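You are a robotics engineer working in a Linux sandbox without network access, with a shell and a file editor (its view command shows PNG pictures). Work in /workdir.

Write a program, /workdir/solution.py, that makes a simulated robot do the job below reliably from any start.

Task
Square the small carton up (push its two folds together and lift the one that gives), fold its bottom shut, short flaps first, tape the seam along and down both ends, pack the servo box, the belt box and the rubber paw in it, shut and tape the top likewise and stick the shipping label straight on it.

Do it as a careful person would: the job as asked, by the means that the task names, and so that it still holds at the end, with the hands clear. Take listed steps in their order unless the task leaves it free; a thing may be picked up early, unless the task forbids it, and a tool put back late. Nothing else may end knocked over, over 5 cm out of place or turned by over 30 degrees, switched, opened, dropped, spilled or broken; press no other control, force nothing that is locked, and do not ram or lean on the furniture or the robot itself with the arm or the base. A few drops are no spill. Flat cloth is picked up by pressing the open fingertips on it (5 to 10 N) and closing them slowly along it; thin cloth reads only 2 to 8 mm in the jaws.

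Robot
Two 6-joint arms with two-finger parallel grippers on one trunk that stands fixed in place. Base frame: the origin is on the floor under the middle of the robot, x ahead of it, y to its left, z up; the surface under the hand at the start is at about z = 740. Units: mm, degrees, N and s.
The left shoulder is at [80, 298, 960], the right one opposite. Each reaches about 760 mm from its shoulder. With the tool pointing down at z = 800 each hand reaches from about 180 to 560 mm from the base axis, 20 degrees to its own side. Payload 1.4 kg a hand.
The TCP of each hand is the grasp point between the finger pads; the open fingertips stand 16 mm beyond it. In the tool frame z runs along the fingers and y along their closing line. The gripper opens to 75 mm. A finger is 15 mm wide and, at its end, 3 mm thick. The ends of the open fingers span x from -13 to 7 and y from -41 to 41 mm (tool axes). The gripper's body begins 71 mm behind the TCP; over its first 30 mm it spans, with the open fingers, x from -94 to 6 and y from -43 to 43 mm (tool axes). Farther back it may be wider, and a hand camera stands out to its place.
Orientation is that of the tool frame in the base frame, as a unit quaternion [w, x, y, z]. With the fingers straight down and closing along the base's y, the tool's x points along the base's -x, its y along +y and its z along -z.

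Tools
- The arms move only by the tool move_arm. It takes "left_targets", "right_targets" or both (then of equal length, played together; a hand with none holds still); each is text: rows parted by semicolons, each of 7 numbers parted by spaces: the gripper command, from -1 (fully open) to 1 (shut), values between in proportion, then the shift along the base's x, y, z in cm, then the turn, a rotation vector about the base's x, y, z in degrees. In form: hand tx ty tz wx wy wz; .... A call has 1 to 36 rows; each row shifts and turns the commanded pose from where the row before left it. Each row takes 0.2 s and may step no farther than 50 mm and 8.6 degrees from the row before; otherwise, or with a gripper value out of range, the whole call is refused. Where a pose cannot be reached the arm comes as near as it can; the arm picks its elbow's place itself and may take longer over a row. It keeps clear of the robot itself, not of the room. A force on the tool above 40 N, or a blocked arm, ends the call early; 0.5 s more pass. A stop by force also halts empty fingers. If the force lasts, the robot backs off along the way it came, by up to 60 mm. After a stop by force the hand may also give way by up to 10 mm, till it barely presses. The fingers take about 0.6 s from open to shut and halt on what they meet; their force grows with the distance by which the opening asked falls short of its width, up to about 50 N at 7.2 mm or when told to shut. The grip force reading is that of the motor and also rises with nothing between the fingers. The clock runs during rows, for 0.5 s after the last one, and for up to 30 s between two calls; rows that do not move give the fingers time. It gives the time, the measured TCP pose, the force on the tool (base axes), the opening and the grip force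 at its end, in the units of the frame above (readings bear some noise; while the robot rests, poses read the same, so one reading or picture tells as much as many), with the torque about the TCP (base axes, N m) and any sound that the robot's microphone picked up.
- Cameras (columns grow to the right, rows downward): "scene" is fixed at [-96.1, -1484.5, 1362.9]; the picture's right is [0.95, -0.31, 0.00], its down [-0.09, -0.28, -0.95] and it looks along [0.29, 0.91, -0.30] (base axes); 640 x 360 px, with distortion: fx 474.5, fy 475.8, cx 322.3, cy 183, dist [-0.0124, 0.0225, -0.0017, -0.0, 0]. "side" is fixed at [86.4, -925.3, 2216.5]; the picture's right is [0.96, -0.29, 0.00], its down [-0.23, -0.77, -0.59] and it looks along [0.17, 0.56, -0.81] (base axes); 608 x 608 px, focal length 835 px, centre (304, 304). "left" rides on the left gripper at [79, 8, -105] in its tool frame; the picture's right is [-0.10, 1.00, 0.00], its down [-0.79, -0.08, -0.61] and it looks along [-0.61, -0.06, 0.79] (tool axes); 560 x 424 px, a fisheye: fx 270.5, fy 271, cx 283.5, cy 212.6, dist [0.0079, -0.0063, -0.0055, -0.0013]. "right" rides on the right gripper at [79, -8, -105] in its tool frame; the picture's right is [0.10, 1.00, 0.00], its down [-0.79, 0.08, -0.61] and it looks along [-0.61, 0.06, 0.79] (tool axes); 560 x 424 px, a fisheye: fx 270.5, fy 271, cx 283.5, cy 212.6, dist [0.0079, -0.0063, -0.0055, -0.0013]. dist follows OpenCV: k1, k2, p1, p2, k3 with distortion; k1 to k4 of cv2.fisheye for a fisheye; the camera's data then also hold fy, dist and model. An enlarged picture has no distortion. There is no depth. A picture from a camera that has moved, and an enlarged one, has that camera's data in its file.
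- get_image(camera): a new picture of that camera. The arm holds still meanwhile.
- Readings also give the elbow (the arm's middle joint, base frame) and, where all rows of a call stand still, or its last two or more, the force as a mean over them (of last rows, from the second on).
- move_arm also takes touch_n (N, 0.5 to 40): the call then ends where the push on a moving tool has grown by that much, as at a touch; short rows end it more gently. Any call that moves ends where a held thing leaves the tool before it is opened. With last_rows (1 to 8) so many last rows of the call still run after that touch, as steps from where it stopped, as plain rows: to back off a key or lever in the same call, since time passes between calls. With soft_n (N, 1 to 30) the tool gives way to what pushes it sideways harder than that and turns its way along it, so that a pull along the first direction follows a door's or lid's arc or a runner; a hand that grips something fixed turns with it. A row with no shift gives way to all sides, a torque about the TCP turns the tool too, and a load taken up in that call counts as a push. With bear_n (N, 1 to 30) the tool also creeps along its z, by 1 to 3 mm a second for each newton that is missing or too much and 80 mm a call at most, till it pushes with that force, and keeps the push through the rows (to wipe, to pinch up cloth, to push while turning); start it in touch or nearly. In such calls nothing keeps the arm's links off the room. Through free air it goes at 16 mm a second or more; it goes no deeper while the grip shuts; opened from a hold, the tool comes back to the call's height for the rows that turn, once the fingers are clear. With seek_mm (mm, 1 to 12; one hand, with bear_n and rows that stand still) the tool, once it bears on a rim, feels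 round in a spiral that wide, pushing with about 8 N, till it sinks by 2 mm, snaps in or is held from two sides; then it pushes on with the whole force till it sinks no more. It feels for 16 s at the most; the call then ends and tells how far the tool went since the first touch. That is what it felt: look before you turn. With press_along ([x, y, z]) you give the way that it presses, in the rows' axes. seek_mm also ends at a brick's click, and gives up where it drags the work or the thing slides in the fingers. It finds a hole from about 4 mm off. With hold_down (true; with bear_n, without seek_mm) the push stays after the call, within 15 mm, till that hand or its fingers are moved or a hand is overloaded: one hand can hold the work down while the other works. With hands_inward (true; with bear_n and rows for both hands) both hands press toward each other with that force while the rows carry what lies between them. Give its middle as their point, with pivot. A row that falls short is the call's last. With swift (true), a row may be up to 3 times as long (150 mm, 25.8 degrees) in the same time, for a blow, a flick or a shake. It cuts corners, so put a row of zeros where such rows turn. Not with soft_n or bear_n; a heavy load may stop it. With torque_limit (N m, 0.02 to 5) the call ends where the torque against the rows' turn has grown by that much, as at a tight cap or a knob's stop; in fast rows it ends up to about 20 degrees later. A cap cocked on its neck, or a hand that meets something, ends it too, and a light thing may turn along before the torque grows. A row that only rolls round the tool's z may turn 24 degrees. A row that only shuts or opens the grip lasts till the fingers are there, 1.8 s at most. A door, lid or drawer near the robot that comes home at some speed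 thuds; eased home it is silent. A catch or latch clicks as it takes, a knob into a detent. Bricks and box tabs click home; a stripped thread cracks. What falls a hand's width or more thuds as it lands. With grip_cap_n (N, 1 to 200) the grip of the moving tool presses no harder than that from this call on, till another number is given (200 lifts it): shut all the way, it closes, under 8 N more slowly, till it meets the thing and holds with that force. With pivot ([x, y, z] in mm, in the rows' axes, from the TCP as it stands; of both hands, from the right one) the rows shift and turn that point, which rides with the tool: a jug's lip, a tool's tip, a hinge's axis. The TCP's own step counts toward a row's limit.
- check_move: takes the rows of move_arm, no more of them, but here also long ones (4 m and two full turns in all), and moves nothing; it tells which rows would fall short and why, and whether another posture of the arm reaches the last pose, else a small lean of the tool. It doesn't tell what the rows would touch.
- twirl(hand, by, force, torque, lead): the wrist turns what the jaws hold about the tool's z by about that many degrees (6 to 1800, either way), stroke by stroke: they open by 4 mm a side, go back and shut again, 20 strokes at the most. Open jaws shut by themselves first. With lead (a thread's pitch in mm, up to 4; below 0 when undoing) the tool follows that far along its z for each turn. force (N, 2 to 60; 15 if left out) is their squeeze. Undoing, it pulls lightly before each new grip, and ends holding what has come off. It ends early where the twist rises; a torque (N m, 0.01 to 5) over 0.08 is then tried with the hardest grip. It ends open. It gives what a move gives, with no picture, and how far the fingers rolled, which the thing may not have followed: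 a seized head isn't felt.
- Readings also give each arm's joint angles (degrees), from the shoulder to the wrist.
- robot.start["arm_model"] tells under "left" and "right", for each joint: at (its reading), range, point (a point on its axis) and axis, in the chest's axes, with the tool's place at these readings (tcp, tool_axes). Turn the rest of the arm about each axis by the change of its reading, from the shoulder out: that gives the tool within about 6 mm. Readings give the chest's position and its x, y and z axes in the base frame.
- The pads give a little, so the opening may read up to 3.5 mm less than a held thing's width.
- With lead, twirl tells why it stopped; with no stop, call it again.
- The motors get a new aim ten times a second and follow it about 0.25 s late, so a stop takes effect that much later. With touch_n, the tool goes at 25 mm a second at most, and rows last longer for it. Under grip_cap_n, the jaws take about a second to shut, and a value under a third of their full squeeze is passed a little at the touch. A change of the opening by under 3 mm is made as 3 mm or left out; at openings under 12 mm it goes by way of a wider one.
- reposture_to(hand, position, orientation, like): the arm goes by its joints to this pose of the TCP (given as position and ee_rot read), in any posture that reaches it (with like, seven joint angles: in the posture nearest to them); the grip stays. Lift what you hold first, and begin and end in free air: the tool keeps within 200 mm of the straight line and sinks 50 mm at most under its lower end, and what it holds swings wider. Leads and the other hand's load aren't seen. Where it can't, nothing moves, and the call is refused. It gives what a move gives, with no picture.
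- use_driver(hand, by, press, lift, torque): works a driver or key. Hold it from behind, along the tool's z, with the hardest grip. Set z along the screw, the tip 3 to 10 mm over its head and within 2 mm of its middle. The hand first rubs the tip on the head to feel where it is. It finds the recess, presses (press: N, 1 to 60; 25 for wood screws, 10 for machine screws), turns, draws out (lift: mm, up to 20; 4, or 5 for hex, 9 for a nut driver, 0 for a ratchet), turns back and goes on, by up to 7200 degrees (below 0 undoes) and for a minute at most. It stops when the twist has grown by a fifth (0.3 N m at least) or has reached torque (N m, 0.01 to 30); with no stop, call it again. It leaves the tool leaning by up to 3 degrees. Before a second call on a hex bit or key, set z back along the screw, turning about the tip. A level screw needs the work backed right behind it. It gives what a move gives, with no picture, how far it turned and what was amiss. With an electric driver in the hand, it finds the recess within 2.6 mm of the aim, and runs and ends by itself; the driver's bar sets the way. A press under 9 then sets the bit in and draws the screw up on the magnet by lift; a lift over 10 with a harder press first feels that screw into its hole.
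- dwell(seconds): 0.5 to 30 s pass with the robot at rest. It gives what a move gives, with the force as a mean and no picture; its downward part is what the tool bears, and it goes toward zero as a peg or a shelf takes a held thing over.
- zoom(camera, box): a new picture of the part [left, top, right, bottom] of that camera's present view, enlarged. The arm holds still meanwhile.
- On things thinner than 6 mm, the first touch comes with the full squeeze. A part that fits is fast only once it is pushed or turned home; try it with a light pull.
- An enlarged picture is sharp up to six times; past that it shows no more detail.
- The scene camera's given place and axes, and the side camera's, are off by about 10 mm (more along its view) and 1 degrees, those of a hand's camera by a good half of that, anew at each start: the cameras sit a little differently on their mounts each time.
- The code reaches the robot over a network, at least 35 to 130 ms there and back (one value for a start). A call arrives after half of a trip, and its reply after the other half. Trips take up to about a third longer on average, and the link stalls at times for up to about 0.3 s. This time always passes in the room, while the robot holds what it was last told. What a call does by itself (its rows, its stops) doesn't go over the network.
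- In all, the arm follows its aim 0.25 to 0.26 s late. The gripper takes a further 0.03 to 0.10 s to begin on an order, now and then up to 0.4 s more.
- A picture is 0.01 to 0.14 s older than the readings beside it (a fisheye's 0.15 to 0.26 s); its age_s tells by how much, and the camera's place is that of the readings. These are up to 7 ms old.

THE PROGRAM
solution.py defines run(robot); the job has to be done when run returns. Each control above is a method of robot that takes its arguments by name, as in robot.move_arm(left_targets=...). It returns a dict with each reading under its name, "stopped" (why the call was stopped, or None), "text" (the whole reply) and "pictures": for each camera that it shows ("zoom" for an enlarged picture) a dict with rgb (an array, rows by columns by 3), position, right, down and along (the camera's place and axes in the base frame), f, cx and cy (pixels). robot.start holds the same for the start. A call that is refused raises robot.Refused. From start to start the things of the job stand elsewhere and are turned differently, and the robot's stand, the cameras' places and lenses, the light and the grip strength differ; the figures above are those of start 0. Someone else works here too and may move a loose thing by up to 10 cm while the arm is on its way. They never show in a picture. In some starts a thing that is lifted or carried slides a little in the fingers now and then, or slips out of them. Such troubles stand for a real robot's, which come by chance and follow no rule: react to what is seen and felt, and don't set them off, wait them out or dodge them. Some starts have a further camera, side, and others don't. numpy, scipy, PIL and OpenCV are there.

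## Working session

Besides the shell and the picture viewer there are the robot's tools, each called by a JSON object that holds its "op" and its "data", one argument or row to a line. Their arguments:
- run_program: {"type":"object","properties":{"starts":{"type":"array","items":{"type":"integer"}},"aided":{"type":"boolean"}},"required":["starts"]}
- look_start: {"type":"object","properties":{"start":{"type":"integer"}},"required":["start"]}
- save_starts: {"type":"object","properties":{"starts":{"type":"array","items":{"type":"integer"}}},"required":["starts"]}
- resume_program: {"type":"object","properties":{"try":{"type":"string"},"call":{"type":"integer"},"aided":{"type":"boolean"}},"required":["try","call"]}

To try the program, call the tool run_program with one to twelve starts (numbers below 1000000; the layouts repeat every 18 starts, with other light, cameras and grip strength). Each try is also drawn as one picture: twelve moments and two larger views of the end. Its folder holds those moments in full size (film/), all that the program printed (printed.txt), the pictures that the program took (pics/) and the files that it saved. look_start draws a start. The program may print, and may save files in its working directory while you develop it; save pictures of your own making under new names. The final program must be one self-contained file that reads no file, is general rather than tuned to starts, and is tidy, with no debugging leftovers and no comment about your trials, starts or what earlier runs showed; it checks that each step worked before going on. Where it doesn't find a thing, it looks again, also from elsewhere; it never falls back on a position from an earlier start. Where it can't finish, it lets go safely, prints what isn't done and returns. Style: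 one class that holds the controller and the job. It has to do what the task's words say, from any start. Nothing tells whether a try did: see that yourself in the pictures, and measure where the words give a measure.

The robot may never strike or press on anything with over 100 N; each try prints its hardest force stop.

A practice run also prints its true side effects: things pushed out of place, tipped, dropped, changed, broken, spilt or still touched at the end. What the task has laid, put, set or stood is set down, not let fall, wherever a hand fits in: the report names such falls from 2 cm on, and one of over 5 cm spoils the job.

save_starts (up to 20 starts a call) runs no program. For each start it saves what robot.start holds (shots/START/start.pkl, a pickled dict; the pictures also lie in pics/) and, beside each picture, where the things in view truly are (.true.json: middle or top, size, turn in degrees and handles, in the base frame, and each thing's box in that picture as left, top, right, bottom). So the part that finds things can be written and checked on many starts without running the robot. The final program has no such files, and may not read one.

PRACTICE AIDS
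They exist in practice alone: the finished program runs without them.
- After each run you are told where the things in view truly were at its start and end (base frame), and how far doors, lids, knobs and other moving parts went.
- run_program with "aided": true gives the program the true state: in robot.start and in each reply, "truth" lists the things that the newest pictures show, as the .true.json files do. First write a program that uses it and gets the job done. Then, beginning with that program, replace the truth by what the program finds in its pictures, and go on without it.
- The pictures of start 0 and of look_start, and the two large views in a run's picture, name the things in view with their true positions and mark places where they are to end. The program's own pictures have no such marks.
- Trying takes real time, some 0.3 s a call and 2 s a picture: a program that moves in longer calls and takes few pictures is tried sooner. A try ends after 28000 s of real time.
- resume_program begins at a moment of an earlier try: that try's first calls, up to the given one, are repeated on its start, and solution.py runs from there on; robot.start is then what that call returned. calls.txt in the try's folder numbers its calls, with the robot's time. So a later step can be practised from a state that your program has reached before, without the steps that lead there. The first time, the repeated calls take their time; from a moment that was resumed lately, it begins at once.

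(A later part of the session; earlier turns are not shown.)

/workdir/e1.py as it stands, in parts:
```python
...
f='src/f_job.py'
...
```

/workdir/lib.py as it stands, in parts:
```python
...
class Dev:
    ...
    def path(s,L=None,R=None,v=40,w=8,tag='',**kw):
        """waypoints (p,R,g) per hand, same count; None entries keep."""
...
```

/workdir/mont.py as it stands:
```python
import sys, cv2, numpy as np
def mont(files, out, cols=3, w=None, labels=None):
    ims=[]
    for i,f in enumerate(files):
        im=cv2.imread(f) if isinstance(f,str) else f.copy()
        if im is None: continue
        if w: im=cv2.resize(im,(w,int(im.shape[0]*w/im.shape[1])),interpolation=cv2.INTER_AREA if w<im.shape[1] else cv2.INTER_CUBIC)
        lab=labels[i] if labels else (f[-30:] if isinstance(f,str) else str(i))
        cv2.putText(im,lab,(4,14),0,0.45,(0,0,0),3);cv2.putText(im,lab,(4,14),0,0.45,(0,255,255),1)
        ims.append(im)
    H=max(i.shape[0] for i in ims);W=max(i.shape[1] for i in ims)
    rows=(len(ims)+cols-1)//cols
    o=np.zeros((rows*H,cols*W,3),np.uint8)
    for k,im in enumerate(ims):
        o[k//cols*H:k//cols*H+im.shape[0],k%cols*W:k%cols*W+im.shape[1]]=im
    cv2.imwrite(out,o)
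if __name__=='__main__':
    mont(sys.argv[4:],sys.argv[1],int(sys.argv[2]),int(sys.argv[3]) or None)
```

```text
truly, at the start (base frame, mm): small carton middle [504.0, -74.0, 742.0], turned -90.0 degrees; servo box middle [426.0, 325.0, 764.0], turned -92.0 degrees; small carton inside top [462.0, -74.0, 818.0], turned -90.0 degrees; belt box middle [503.0, 267.0, 761.0], turned -97.0 degrees; rubber paw middle [419.0, 222.0, 764.0], turned 85.0 degrees; shipping label middle [645.0, 190.0, 815.0], turned -92.0 degrees; small carton left bottom flap middle [422.0, -39.0, 748.0], turned to 0.0 degrees (shut 90.0, open 0.0); small carton front bottom flap middle [418.0, -74.0, 742.0], turned to 0.0 degrees (shut 90.0, open 0.0); shop rag middle [133.0, 772.0, 961.0], its own corners [[244.0, 658.0, 961.0], [249.0, 876.0, 961.0], [29.0, 882.0, 961.0], [24.0, 664.0, 961.0]], 100% lying open; small carton back bottom flap middle [417.0, -224.0, 751.0], turned to 0.0 degrees (shut 90.0, open 0.0); small carton left wall middle [504.0, -39.0, 748.0], turned to 2.0 degrees (shut 90.0, open 0.0); small carton right bottom flap middle [421.0, -259.0, 744.0], turned to -0.0 degrees (shut 90.0, open 0.0); top tool chest drawer middle [-50.0, 617.0, 872.0], slid to 0.0 (shut 0.0, open 375.0); small carton back wall middle [504.0, -224.0, 751.0], turned to 178.0 degrees (shut 90.0, open 0.0); small carton right wall middle [504.0, -259.0, 744.0], turned to 2.0 degrees (shut 90.0, open 0.0); small carton left top flap middle [587.0, -39.0, 748.0], turned to 0.0 degrees (shut 90.0, open 0.0)
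truly, at the end (base frame, mm): small carton middle [488.0, -19.0, 790.0], turned -45.0 degrees; servo box middle [420.0, -94.0, 759.0], turned -43.0 degrees; small carton inside top [433.0, -73.0, 748.0], turned -45.0 degrees; belt box middle [466.0, -52.0, 760.0], turned 137.0 degrees; rubber paw middle [426.0, -91.0, 792.0], turned -48.0 degrees; shipping label middle [419.0, -97.0, 840.0], turned -134.0 degrees; small carton left top flap middle [384.0, -22.0, 828.0], turned to 98.8 degrees (shut 90.0, open 0.0); small carton front top flap middle [460.0, -46.0, 838.0], turned to 90.4 degrees (shut 90.0, open 0.0); small carton back top flap middle [410.0, -105.0, 838.0], turned to 90.2 degrees (shut 90.0, open 0.0); small carton left wall middle [357.0, 4.0, 790.0], turned to 87.4 degrees (shut 90.0, open 0.0); small carton right top flap middle [486.0, -129.0, 831.0], turned to 94.6 degrees (shut 90.0, open 0.0); small carton back wall middle [383.0, -132.0, 790.0], turned to 92.6 degrees (shut 90.0, open 0.0); small carton left bottom flap middle [385.0, -22.0, 745.0], turned to 89.7 degrees (shut 90.0, open 0.0); red tape gun middle [513.0, -425.0, 769.0], turned -7.0 degrees; small carton front bottom flap middle [460.0, -46.0, 742.0], turned to 90.0 degrees (shut 90.0, open 0.0); small carton back bottom flap middle [410.0, -105.0, 742.0], turned to 90.0 degrees (shut 90.0, open 0.0)
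truly, parts that move: small carton left bottom flap turns from 90 (shut) to 0 (open) degrees: 0 at the start, 0 to 166.8 on the way, 89.7 at the end; small carton front bottom flap turns from 90 (shut) to 0 (open) degrees: 0 at the start, -20 to 90.5 on the way, 90 at the end; small carton back bottom flap turns from 90 (shut) to 0 (open) degrees: 0 at the start, -13.8 to 90.5 on the way, 90 at the end; small carton left wall turns from 90 (shut) to 0 (open) degrees: 2 at the start, 2 to 135 on the way, 87.4 at the end; small carton right bottom flap turns from 90 (shut) to 0 (open) degrees: -0 at the start, -2.2 to 166.4 on the way, 89.7 at the end; top tool chest drawer slides from 0 (shut) to 375 (open) mm: 0 at the start, 0 to 0 on the way, 0 at the end; small carton back wall turns from 90 (shut) to 0 (open) degrees: 178 at the start, 45 to 178 on the way, 92.6 at the end; small carton right wall turns from 90 (shut) to 0 (open) degrees: 2 at the start, 2 to 135 on the way, 87.4 at the end
The carton is packed, taped and labelled.

start 175: the program ran to its end; ended at 1774 s after 824 calls; force stops 0; side effects: none; picture: runs/110_start175/film.png
truly, at the start (base frame, mm): small carton middle [450.0, -66.0, 742.0], turned -80.0 degrees; servo box middle [404.0, 185.0, 764.0], turned 78.0 degrees; small carton inside top [408.0, -73.0, 818.0], turned -80.0 degrees; belt box middle [338.0, 256.0, 761.0], turned 73.0 degrees; rubber paw middle [429.0, 286.0, 764.0], turned -105.0 degrees; shipping label middle [559.0, 215.0, 815.0], turned -64.0 degrees; small carton left bottom flap middle [363.0, -45.0, 748.0], turned to 0.0 degrees (shut 90.0, open 0.0); order board middle [381.0, 245.0, 744.0], turned 75.0 degrees; small carton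 front bottom flap middle [365.0, -81.0, 742.0], turned to 0.0 degrees (shut 90.0, open 0.0); small carton left wall middle [444.0, -31.0, 748.0], turned to 2.0 degrees (shut 90.0, open 0.0); small carton back bottom flap middle [391.0, -228.0, 751.0], turned to 0.0 degrees (shut 90.0, open 0.0); small carton right bottom flap middle [401.0, -262.0, 744.0], turned to -0.0 degrees (shut 90.0, open 0.0); small carton back wall middle [476.0, -214.0, 751.0], turned to 178.0 degrees (shut 90.0, open 0.0); small carton left top flap middle [525.0, -17.0, 748.0], turned to 0.0 degrees (shut 90.0, open 0.0); label feeder middle [582.0, 226.0, 777.0], turned -64.0 degrees; small carton front top flap middle [535.0, -51.0, 742.0], turned to 0.0 degrees (shut 90.0, open 0.0)
truly, at the end (base frame, mm): small carton middle [488.0, 10.0, 790.0], turned -44.0 degrees; servo box middle [415.0, -68.0, 759.0], turned 137.0 degrees; small carton inside top [435.0, -45.0, 748.0], turned -44.0 degrees; belt box middle [459.0, -23.0, 760.0], turned 135.0 degrees; rubber paw middle [420.0, -67.0, 792.0], turned 60.0 degrees; shipping label middle [412.0, -67.0, 840.0], turned -133.0 degrees; small carton back top flap middle [413.0, -77.0, 838.0], turned to 90.3 degrees (shut 90.0, open 0.0); small carton front top flap middle [461.0, -17.0, 838.0], turned to 90.4 degrees (shut 90.0, open 0.0); small carton left top flap middle [385.0, 5.0, 828.0], turned to 99.3 degrees (shut 90.0, open 0.0); small carton right top flap middle [489.0, -100.0, 829.0], turned to 97.5 degrees (shut 90.0, open 0.0); small carton left wall middle [356.0, 30.0, 790.0], turned to 87.4 degrees (shut 90.0, open 0.0); small carton back wall middle [386.0, -105.0, 790.0], turned to 92.6 degrees (shut 90.0, open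 0.0); red tape gun middle [459.0, -444.0, 769.0], turned 14.0 degrees; small carton left bottom flap middle [385.0, 5.0, 745.0], turned to 89.7 degrees (shut 90.0, open 0.0); small carton right wall middle [518.0, -125.0, 790.0], turned to 87.4 degrees (shut 90.0, open 0.0); small carton back bottom flap middle [413.0, -77.0, 742.0], turned to 90.0 degrees (shut 90.0, open 0.0)
truly, parts that move: small carton left bottom flap turns from 90 (shut) to 0 (open) degrees: 0 at the start, 0 to 167.6 on the way, 89.7 at the end; small carton front bottom flap turns from 90 (shut) to 0 (open) degrees: 0 at the start, -21.2 to 90.5 on the way, 90 at the end; small carton left wall turns from 90 (shut) to 0 (open) degrees: 2 at the start, 2 to 135 on the way, 87.4 at the end; small carton back bottom flap turns from 90 (shut) to 0 (open) degrees: 0 at the start, -14.4 to 90.5 on the way, 90 at the end; small carton right bottom flap turns from 90 (shut) to 0 (open) degrees: -0 at the start, -0.7 to 169.6 on the way, 89.7 at the end; small carton back wall turns from 90 (shut) to 0 (open) degrees: 178 at the start, 45 to 178 on the way, 92.6 at the end; small carton left top flap turns from 90 (shut) to 0 (open) degrees: 0 at the start, 0 to 167.6 on the way, 99.3 at the end; small carton front top flap turns from 90 (shut) to 0 (open) degrees: 0 at the start, -15.7 to 90.5 on the way, 90.4 at the end
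The carton is packed, taped and labelled.

start 176: the program ran to its end; ended at 1668 s after 814 calls; force stops 0; side effects: none; picture: runs/110_start176/film.png
truly, at the start (base frame, mm): small carton middle [509.0, -70.0, 742.0], turned -68.0 degrees; servo box middle [378.0, 270.0, 764.0], turned -83.0 degrees; small carton inside top [470.0, -86.0, 818.0], turned -68.0 degrees; belt box middle [464.0, 225.0, 761.0], turned -88.0 degrees; rubber paw middle [388.0, 167.0, 764.0], turned 94.0 degrees; shipping label middle [567.0, 206.0, 815.0], turned -92.0 degrees; order board middle [420.0, 221.0, 744.0], turned -86.0 degrees; small carton left bottom flap middle [419.0, -68.0, 748.0], turned to 0.0 degrees (shut 90.0, open 0.0); small carton front bottom flap middle [429.0, -102.0, 742.0], turned to 0.0 degrees (shut 90.0, open 0.0); small carton left wall middle [495.0, -37.0, 748.0], turned to 2.0 degrees (shut 90.0, open 0.0); label feeder middle [593.0, 205.0, 777.0], turned -92.0 degrees; small carton back bottom flap middle [486.0, -241.0, 751.0], turned to 0.0 degrees (shut 90.0, open 0.0); small carton right bottom flap middle [502.0, -272.0, 744.0], turned to -0.0 degrees (shut 90.0, open 0.0); small carton left top flap middle [571.0, -6.0, 748.0], turned to 0.0 degrees (shut 90.0, open 0.0); small carton back wall middle [565.0, -208.0, 751.0], turned to 178.0 degrees (shut 90.0, open 0.0); small carton front top flap middle [588.0, -37.0, 742.0], turned to 0.0 degrees (shut 90.0, open 0.0)
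truly, at the end (base frame, mm): small carton middle [497.0, -14.0, 790.0], turned -46.0 degrees; servo box middle [426.0, -89.0, 759.0], turned 136.0 degrees; small carton inside top [442.0, -67.0, 748.0], turned -46.0 degrees; belt box middle [469.0, -44.0, 760.0], turned 129.0 degrees; rubber paw middle [427.0, -87.0, 792.0], turned 170.0 degrees; shipping label middle [428.0, -88.0, 840.0], turned -136.0 degrees; small carton left top flap middle [394.0, -15.0, 828.0], turned to 98.7 degrees (shut 90.0, open 0.0); small carton front top flap middle [470.0, -40.0, 838.0], turned to 90.4 degrees (shut 90.0, open 0.0); small carton back top flap middle [419.0, -99.0, 838.0], turned to 90.3 degrees (shut 90.0, open 0.0); small carton left wall middle [367.0, 11.0, 790.0], turned to 87.4 degrees (shut 90.0, open 0.0); small carton right top flap middle [494.0, -124.0, 829.0], turned to 97.8 degrees (shut 90.0, open 0.0); small carton back wall middle [391.0, -125.0, 790.0], turned to 92.6 degrees (shut 90.0, open 0.0); small carton left bottom flap middle [394.0, -15.0, 745.0], turned to 89.7 degrees (shut 90.0, open 0.0); small carton front bottom flap middle [470.0, -40.0, 742.0], turned to 90.0 degrees (shut 90.0, open 0.0); small carton back bottom flap middle [419.0, -99.0, 742.0], turned to 90.0 degrees (shut 90.0, open 0.0); red tape gun middle [524.0, -420.0, 769.0], turned -8.0 degrees
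truly, parts that move: small carton left bottom flap turns from 90 (shut) to 0 (open) degrees: 0 at the start, 0 to 169.3 on the way, 89.7 at the end; small carton front bottom flap turns from 90 (shut) to 0 (open) degrees: 0 at the start, -20.3 to 90.6 on the way, 90 at the end; small carton left wall turns from 90 (shut) to 0 (open) degrees: 2 at the start, 2 to 135 on the way, 87.4 at the end; small carton back bottom flap turns from 90 (shut) to 0 (open) degrees: 0 at the start, -14.5 to 90.1 on the way, 90 at the end; small carton right bottom flap turns from 90 (shut) to 0 (open) degrees: -0 at the start, -2.1 to 170.8 on the way, 89.7 at the end; small carton left top flap turns from 90 (shut) to 0 (open) degrees: 0 at the start, 0 to 169 on the way, 98.7 at the end; small carton back wall turns from 90 (shut) to 0 (open) degrees: 178 at the start, 45 to 178 on the way, 92.6 at the end; small carton front top flap turns from 90 (shut) to 0 (open) degrees: 0 at the start, -15.1 to 90.5 on the way, 90.4 at the end
The carton is packed, taped and labelled.

start 177: the program ran to its end; ended at 1668 s after 800 calls; force stops 0; side effects: none; picture: runs/110_start177/film.png
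truly, at the start (base frame, mm): servo box middle [377.0, 294.0, 764.0], turned -86.0 degrees; small carton inside top [406.0, -80.0, 818.0], turned -97.0 degrees; belt box middle [460.0, 244.0, 761.0], turned -91.0 degrees; rubber paw middle [381.0, 190.0, 764.0], turned 91.0 degrees; shipping label middle [586.0, 211.0, 815.0], turned -72.0 degrees; small carton left bottom flap middle [370.0, -40.0, 748.0], turned to 0.0 degrees (shut 90.0, open 0.0); small carton front bottom flap middle [362.0, -75.0, 742.0], turned to 0.0 degrees (shut 90.0, open 0.0); small carton back bottom flap middle [343.0, -223.0, 751.0], turned to 0.0 degrees (shut 90.0, open 0.0); small carton left wall middle [452.0, -50.0, 748.0], turned to 2.0 degrees (shut 90.0, open 0.0); small carton right bottom flap middle [343.0, -259.0, 744.0], turned to -0.0 degrees (shut 90.0, open 0.0); small carton back wall middle [429.0, -234.0, 751.0], turned to 178.0 degrees (shut 90.0, open 0.0); order board middle [416.0, 243.0, 744.0], turned -89.0 degrees; small carton left top flap middle [534.0, -61.0, 748.0], turned to 0.0 degrees (shut 90.0, open 0.0); small carton right wall middle [424.0, -269.0, 744.0], turned to 2.0 degrees (shut 90.0, open 0.0); small carton front top flap middle [533.0, -96.0, 742.0], turned to 0.0 degrees (shut 90.0, open 0.0); small carton back top flap middle [514.0, -245.0, 751.0], turned to 0.0 degrees (shut 90.0, open 0.0)
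truly, at the end (base frame, mm): small carton middle [485.0, -12.0, 790.0], turned -46.0 degrees; servo box middle [412.0, -89.0, 759.0], turned 138.0 degrees; small carton inside top [430.0, -65.0, 748.0], turned -46.0 degrees; shipping label middle [410.0, -85.0, 840.0], turned -135.0 degrees; small carton front top flap middle [458.0, -38.0, 838.0], turned to 90.5 degrees (shut 90.0, open 0.0); small carton left top flap middle [382.0, -13.0, 828.0], turned to 98.8 degrees (shut 90.0, open 0.0); small carton back top flap middle [407.0, -96.0, 838.0], turned to 90.3 degrees (shut 90.0, open 0.0); small carton right top flap middle [482.0, -122.0, 829.0], turned to 97.5 degrees (shut 90.0, open 0.0); small carton left wall middle [355.0, 13.0, 790.0], turned to 87.4 degrees (shut 90.0, open 0.0); small carton back wall middle [379.0, -123.0, 790.0], turned to 92.6 degrees (shut 90.0, open 0.0); red tape gun middle [459.0, -453.0, 769.0], turned 13.0 degrees; small carton left bottom flap middle [382.0, -13.0, 745.0], turned to 89.7 degrees (shut 90.0, open 0.0); small carton front bottom flap middle [458.0, -38.0, 742.0], turned to 90.0 degrees (shut 90.0, open 0.0); small carton right wall middle [510.0, -148.0, 790.0], turned to 87.4 degrees (shut 90.0, open 0.0); small carton back bottom flap middle [407.0, -96.0, 742.0], turned to 90.0 degrees (shut 90.0, open 0.0); small carton right bottom flap middle [482.0, -122.0, 745.0], turned to 89.7 degrees (shut 90.0, open 0.0)
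truly, parts that move: small carton left bottom flap turns from 90 (shut) to 0 (open) degrees: 0 at the start, 0 to 169.5 on the way, 89.7 at the end; small carton front bottom flap turns from 90 (shut) to 0 (open) degrees: 0 at the start, -19.8 to 90.6 on the way, 90 at the end; small carton back bottom flap turns from 90 (shut) to 0 (open) degrees: 0 at the start, -13.7 to 90.4 on the way, 90 at the end; small carton left wall turns from 90 (shut) to 0 (open) degrees: 2 at the start, 2 to 135 on the way, 87.4 at the end; small carton right bottom flap turns from 90 (shut) to 0 (open) degrees: -0 at the start, -1.3 to 170.1 on the way, 89.7 at the end; small carton back wall turns from 90 (shut) to 0 (open) degrees: 178 at the start, 45 to 178 on the way, 92.6 at the end; small carton left top flap turns from 90 (shut) to 0 (open) degrees: 0 at the start, 0 to 169.5 on the way, 98.8 at the end; small carton right wall turns from 90 (shut) to 0 (open) degrees: 2 at the start, 2 to 135 on the way, 87.4 at the end
The carton is packed, taped and labelled.
```

```bash
cd /workdir && cat m99.py && python3 m99.py 110_start166 && ls runs/110_start166/film && head -5 runs/110_start166/calls.txt
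```

```text
import glob,sys,os,cv2
from mont import mont
d=glob.glob(f'runs/{sys.argv[1]}*')[0]
ps=sorted(glob.glob(d+'/pics/*.png'),key=lambda p:(int(os.path.basename(p).split('_')[0]),p))
num=lambda p:int(os.path.basename(p).split('_')[0])
if len(sys.argv)<3: print(' '.join(os.path.basename(p)[:-4].replace('_left','L').replace('_right','R') for p in ps[44:]))
else:
    F=[p for p in ps if int(sys.argv[2])<=num(p)<=int(sys.argv[3])]
    mont(F,sys.argv[4],4,400,[os.path.basename(p) for p in F])
260L 261R 280L 281R 309L 310R 327L 328R 349L 350R 368L 369R 380R 383R 385R 395R 449R 452L 453R 455L 457R 475L 476R 497L 498R 513L 514R 527L 528R 530L 532L 535L 541L 560L 563L 564R 567L 572L 590L 593L 594R 597L 602L 618L 621L 622R 636L 637R 665L 666R 687L 688R 711L 712R 727L 728R 749L 750R 768L 769R 779R 781R 783R 795R 846R 849L 850R 852L 854R 856L 874L 875R 879L 917L 918R 920L 922R 939R
00_0s.png
01_46s.png
02_126s.png
03_187s.png
04_297s.png
05_414s.png
06_640s.png
07_876s.png
08_1085s.png
09_1269s.png
10_1560s.png
11_1790s.png
1 3.8 s move_arm
2 9.0 s move_arm
3 14.8 s move_arm
4 14.8 s get_image
5 18.4 s move_arm
```

```bash
cd /workdir && cat > m110.py <<'E'
import glob,sys,os,cv2,numpy as np
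def pick(d):
    ps=sorted(glob.glob(d+'/pics/*.png'),key=lambda p:(int(os.path.basename(p).split('_')[0]),p)); ps=[p for p in ps if not os.path.basename(p).startswith('000')]
    n=[int(os.path.basename(p).split('_')[0]) for p in ps]; h=''.join('L' if 'left' in os.path.basename(p) else 'R' for p in ps)
    tapes=[i for i in range(30,len(ps)-4) if h[i-2:i+3]=='RRLRL' and n[i+1]==n[i]+1 and n[i-1]-n[i-2]>35]
    out=[]
    for i in (tapes[0],tapes[-1]):
        j=i+2
        while h[j+1]=='L': j+=1
        out+=[j,j+1]
    # the last pair of the packing: the last pair before the top tape that follows single left views
    packs=[i for i in range(tapes[0]+6,tapes[-1]) if h[i-2:i+2]=='LLLR' and n[i+1]==n[i]+1]
    lab=[i for i in range(tapes[-1]+4,len(ps)-1) if h[i:i+2]=='LR' and n[i+1]==n[i]+1][-1]
    return [ps[k] for k in (out[0],out[1],packs[-1],out[2],out[3],lab)]
rows=[]
for r in sys.argv[2:]:
    d=glob.glob(f'runs/{r}')[0]; T=[]
    for p in pick(d):
        im=cv2.imread(p)[10:330,100:460]; im=cv2.resize(im,(306,272),interpolation=cv2.INTER_AREA); cv2.putText(im,r[-3:]+' '+os.path.basename(p)[:-4],(4,16),0,0.5,(0,255,255),1); T.append(im)
    rows.append(np.hstack(T))
cv2.imwrite(sys.argv[1],np.vstack(rows))
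E
python3 m110.py v/a.png 110_start16{6,7,8,9} && python3 m110.py v/b.png 110_start17{0,1,2,3} && python3 m110.py v/c.png 110_start17{4,5,6,7}
```

```text
Traceback (most recent call last):
  File "/workdir/m110.py", line 18, in <module>
    for p in pick(d):
             ~~~~^^^
  File "/workdir/m110.py", line 14, in pick
    return [ps[k] for k in (out[0],out[1],packs[-1],out[2],out[3],lab)]
                                          ~~~~~^^^^
IndexError: list index out of range
```

View /workdir/v/a.png

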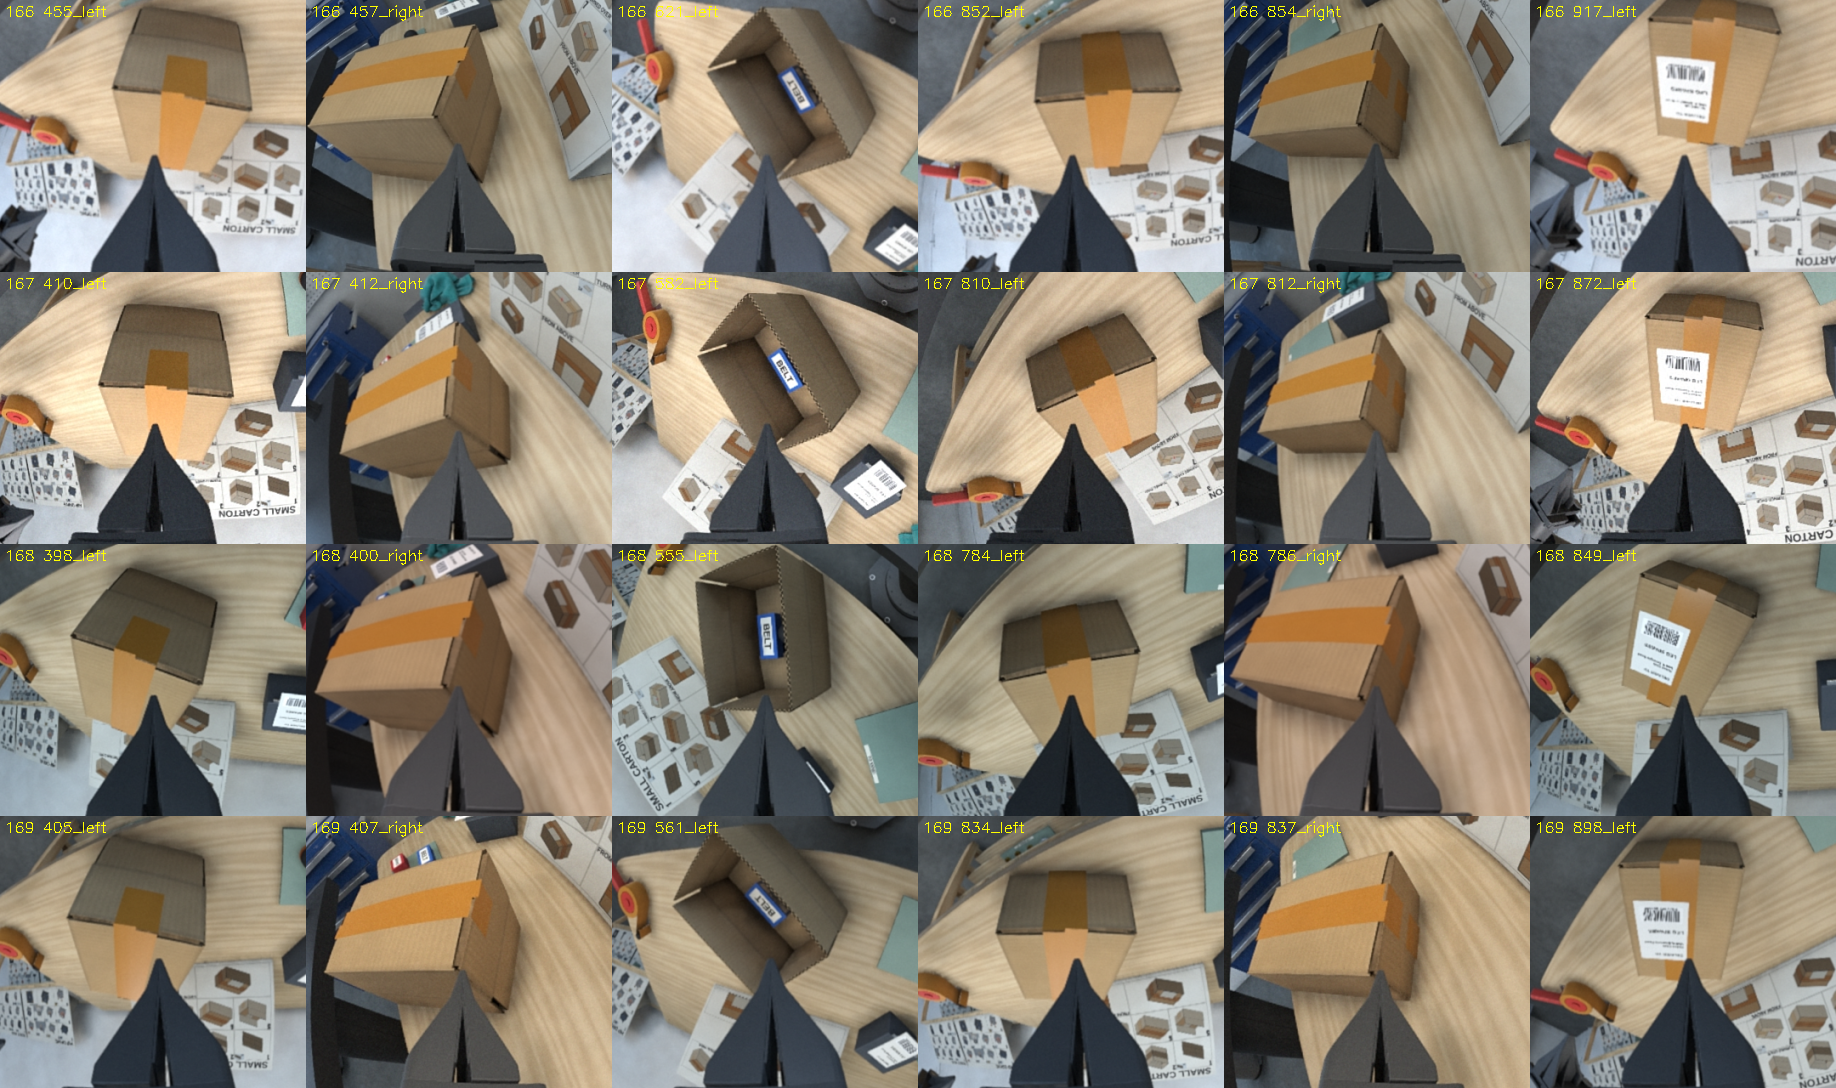

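```bash
cd /workdir && for s in 170 173; do python3 m99.py 110_start$s; done; sed -i 's/n\[i-1\]-n\[i-2\]>35\]/n[i-1]-n[i-2]>12]/; s/packs\[-1\]/packs[-1]-1/' m110.py; python3 m110.py v/b.png 110_start17{0,1,2,3} ; python3 m110.py v/c.png 110_start17{4,5,6,7}
```

```text
271L 272R 293L 294R 313L 314R 325R 327R 329R 340R 392R 395L 396R 398L 401R 417L 418R 439L 440R 454L 455R 468L 469R 472L 475L 480L 496L 499L 500R 503L 507L 516L 520L 537L 540L 541R 544L 546L 552L 567L 570L 571R 584L 585R 614L 615R 634L 635R 659L 660R 677L 678R 697L 698R 717L 718R 728R 730R 732R 744R 796R 800L 801R 803L 805R 807L 824L 825R 830L 865L 866R 868L 870R 883R
271L 272R 288L 289R 308L 309R 330L 331R 342R 344R 346R 357R 408R 411L 412R 414L 417R 433L 434R 454L 455R 469L 470R 484L 485R 488L 491L 494L 496L 500L 516L 520L 521R 524L 529L 547L 550L 551R 554L 559L 576L 579L 580R 595L 596R 625L 626R 646L 647R 670L 671R 687L 688R 707L 708R 727L 728R 738R 740R 742R 754R 803R 805R 808L 809R 811L 813R 815L 832L 833R 839L 874L 875R 877L 880R 894R 896R 911R 913R 926RTraceback (most recent call last):
  File "/workdir/m110.py", line 18, in <module>
    for p in pick(d):
             ~~~~^^^
  File "/workdir/m110.py", line 14, in pick
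    return [ps[k] for k in (out[0],out[1],packs[-1]-1,out[2],out[3],lab)]
                                          ~~~~~^^^^
IndexError: list index out of range
```

```bash
cd /workdir && sed -i 's/n\[i-1\]-n\[i-2\]>12\]/n[i-1]-n[i-3]>45 and n[i]-n[i-1]<8]/' m110.py; python3 m110.py v/b.png 110_start17{0,1,2,3} ; python3 m99.py 110_start173 754 930 v/d.png
```

```text
(no output)
```

View /workdir/v/b.png

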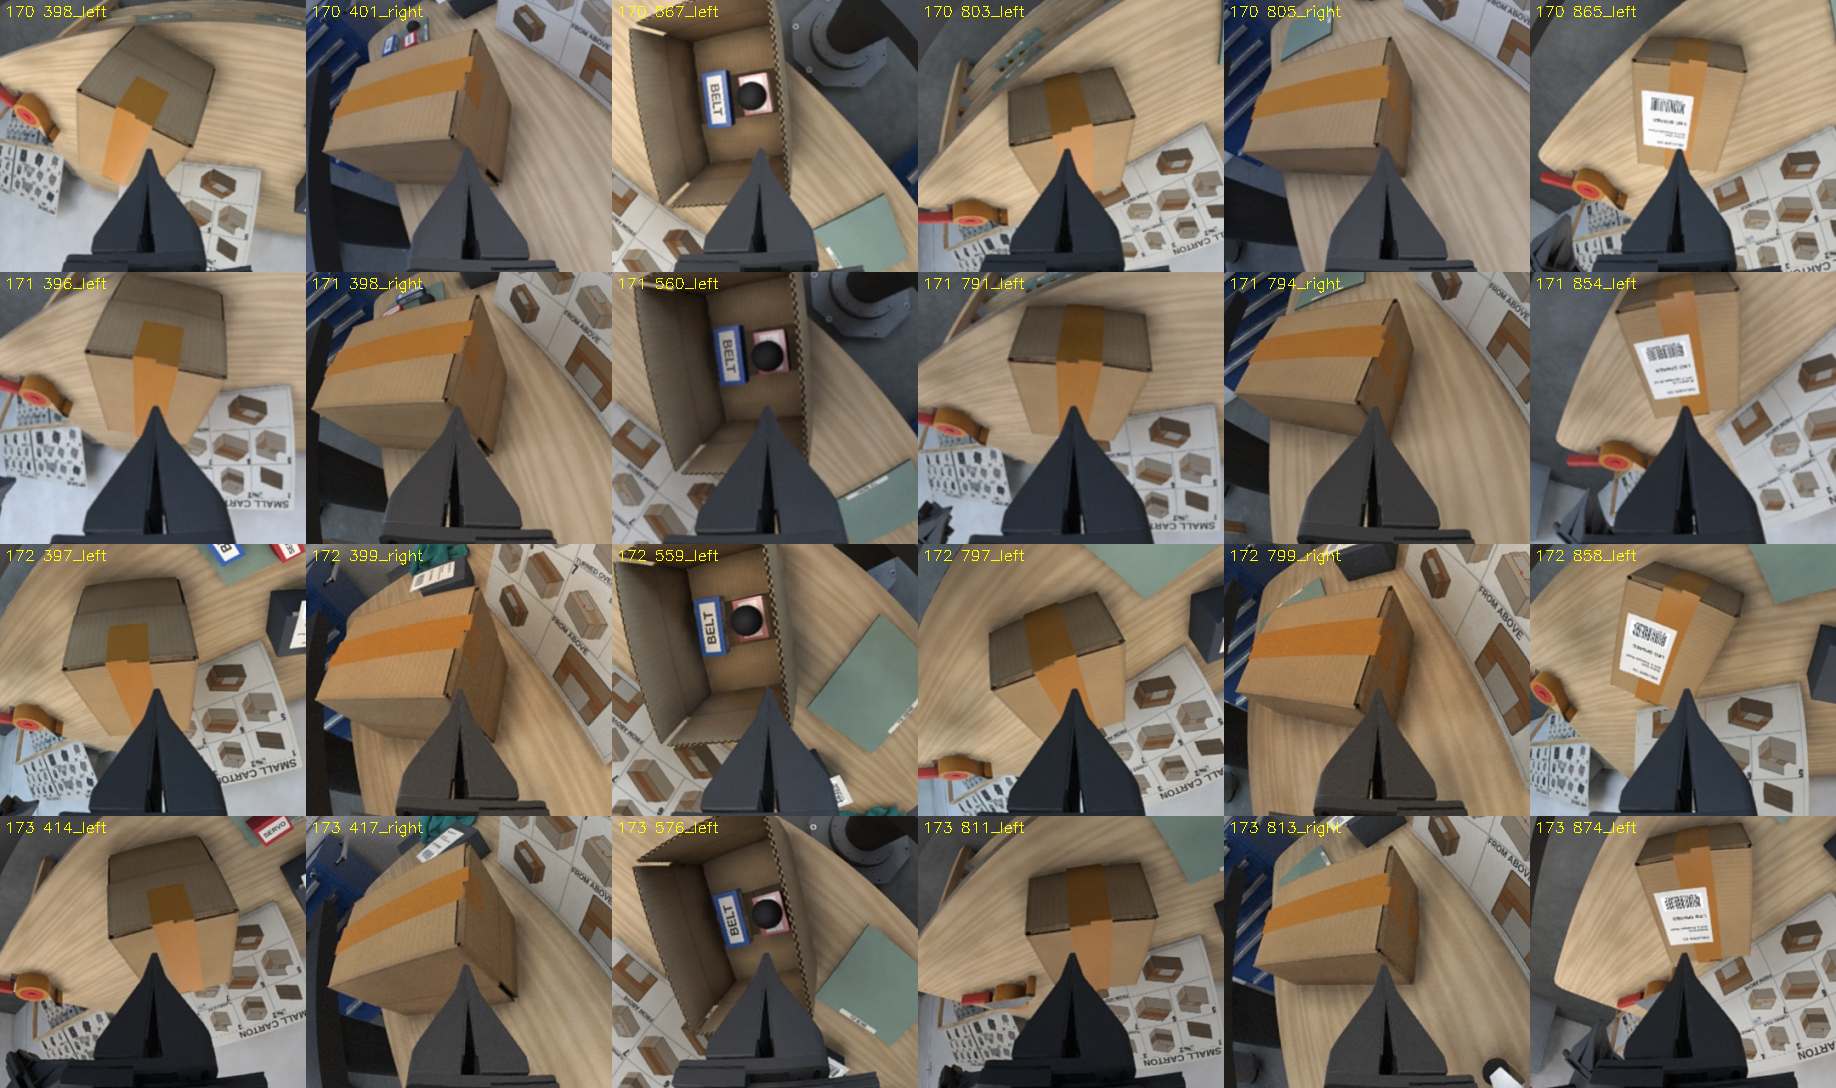

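View /workdir/v/c.png

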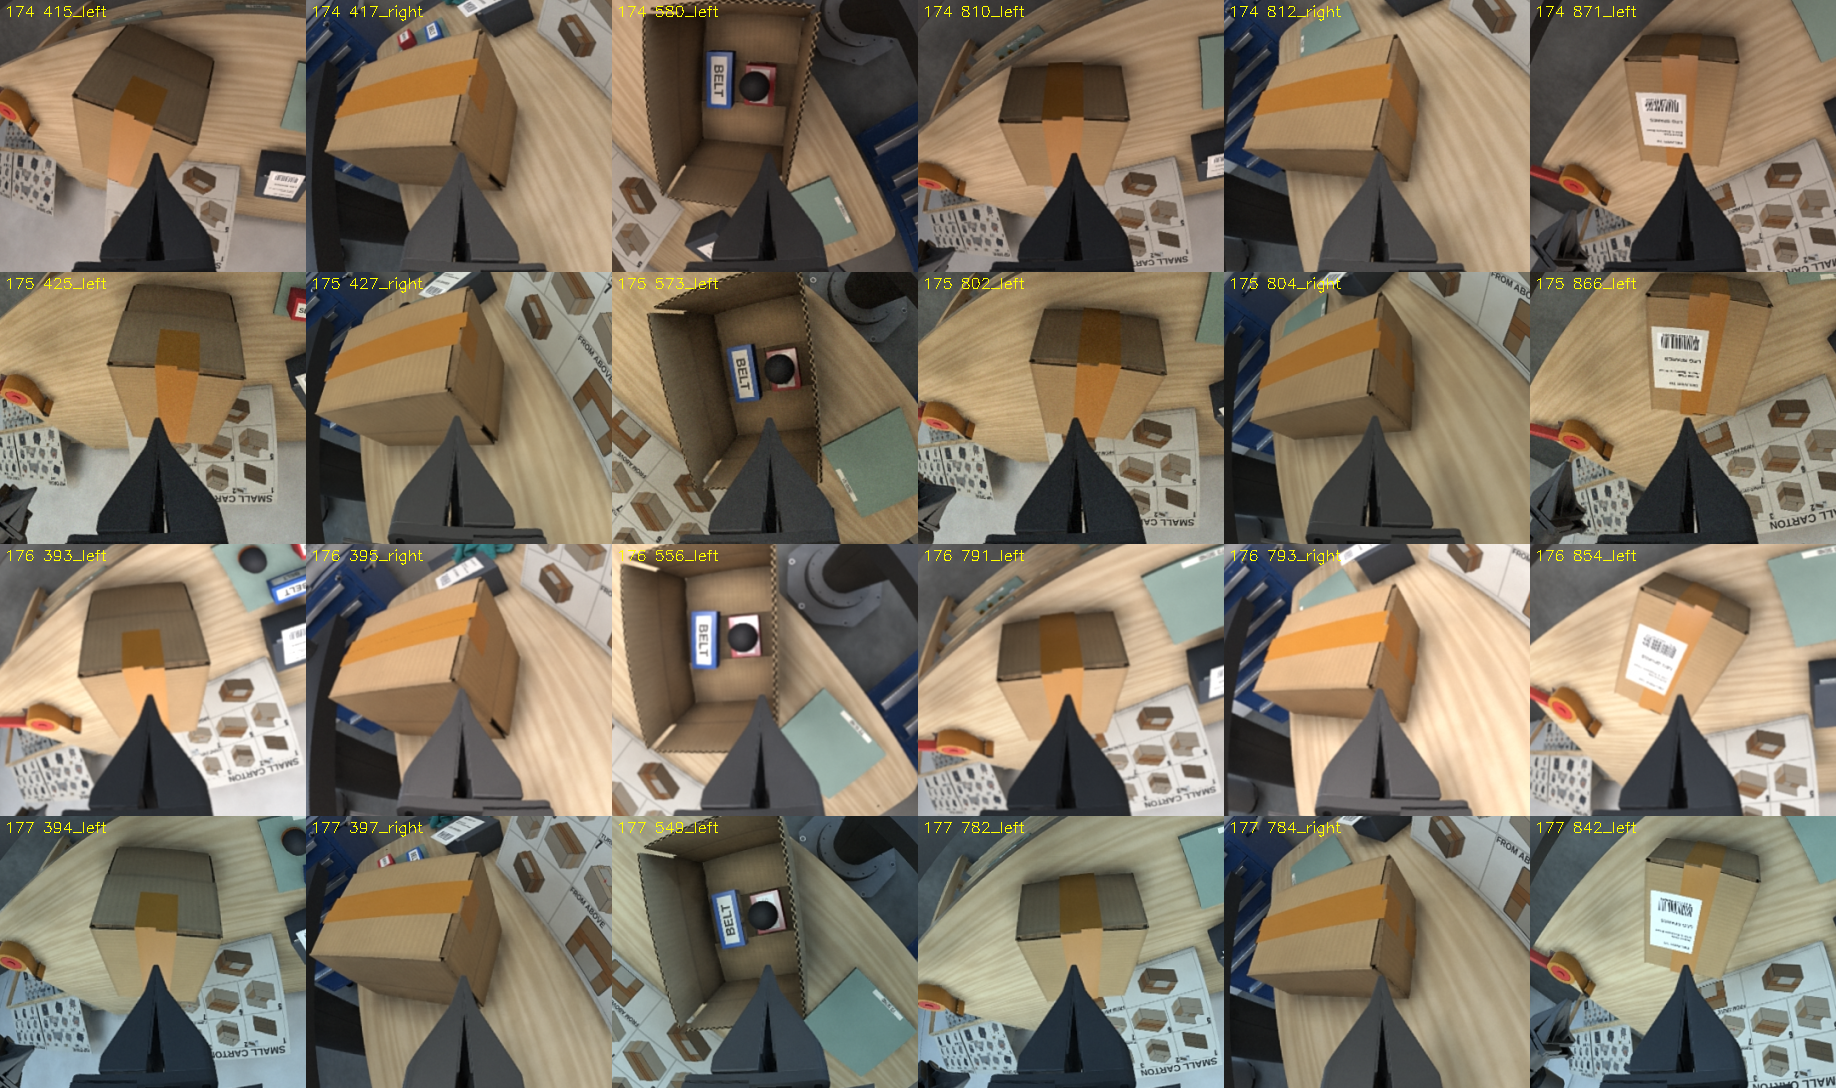

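View /workdir/v/d.png

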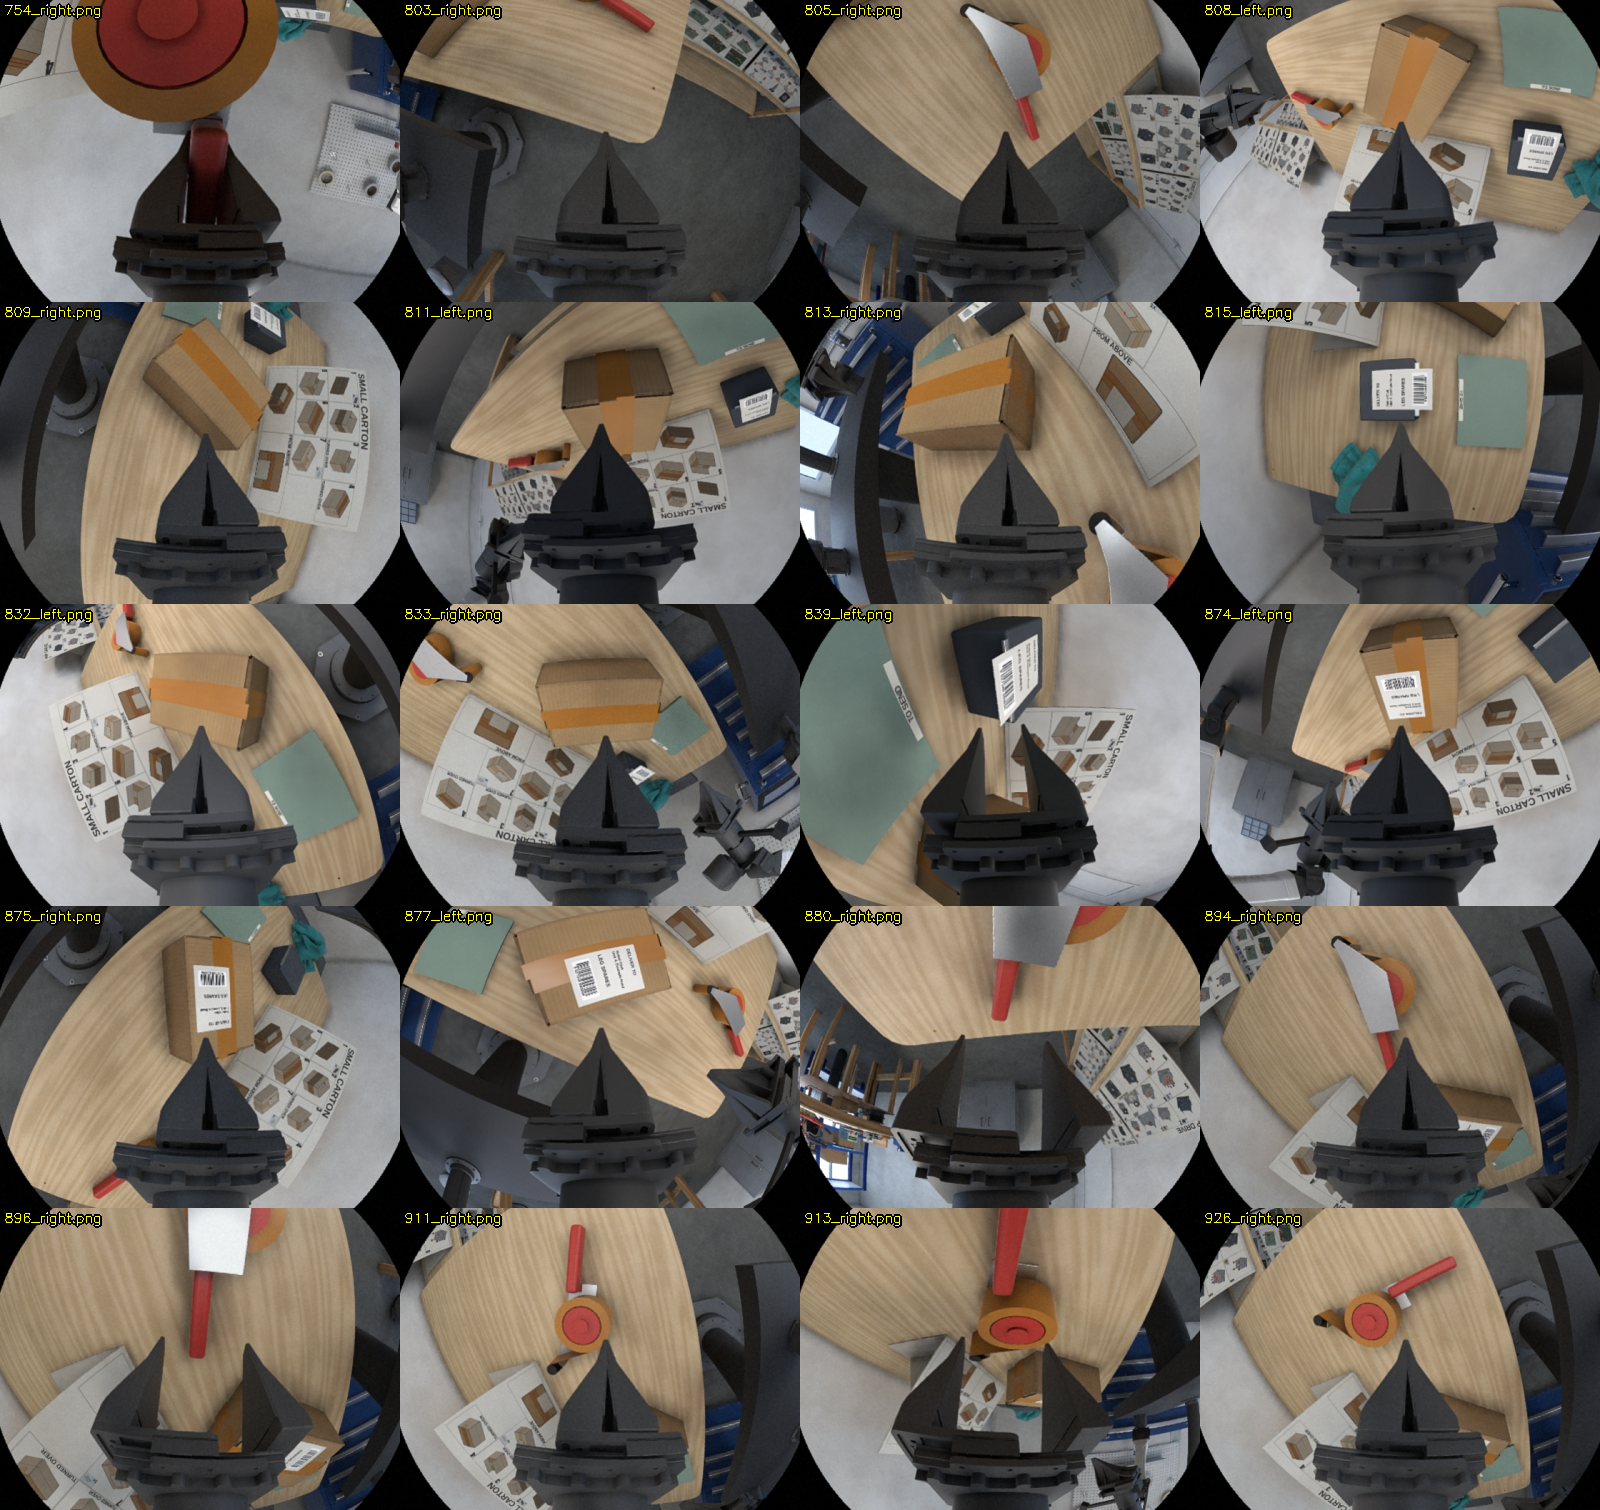

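```bash
cd /workdir && python3 - <<'E'
from mont import mont
F=['runs/110_start167/pics/'+f for f in sorted(__import__('os').listdir('runs/110_start167/pics')) if f.endswith('left.png') and 505<=int(f[:3])<=581]
F=F[:3]+F[-1:]+[f'runs/110_start170/pics/{n}_left.png' for n in (503,507,516,520)]
mont(F,'v/e.png',4,400,[f[9:] for f in F])
E
cmp solution.py old/final_110.py
```

```text
(no output)
```

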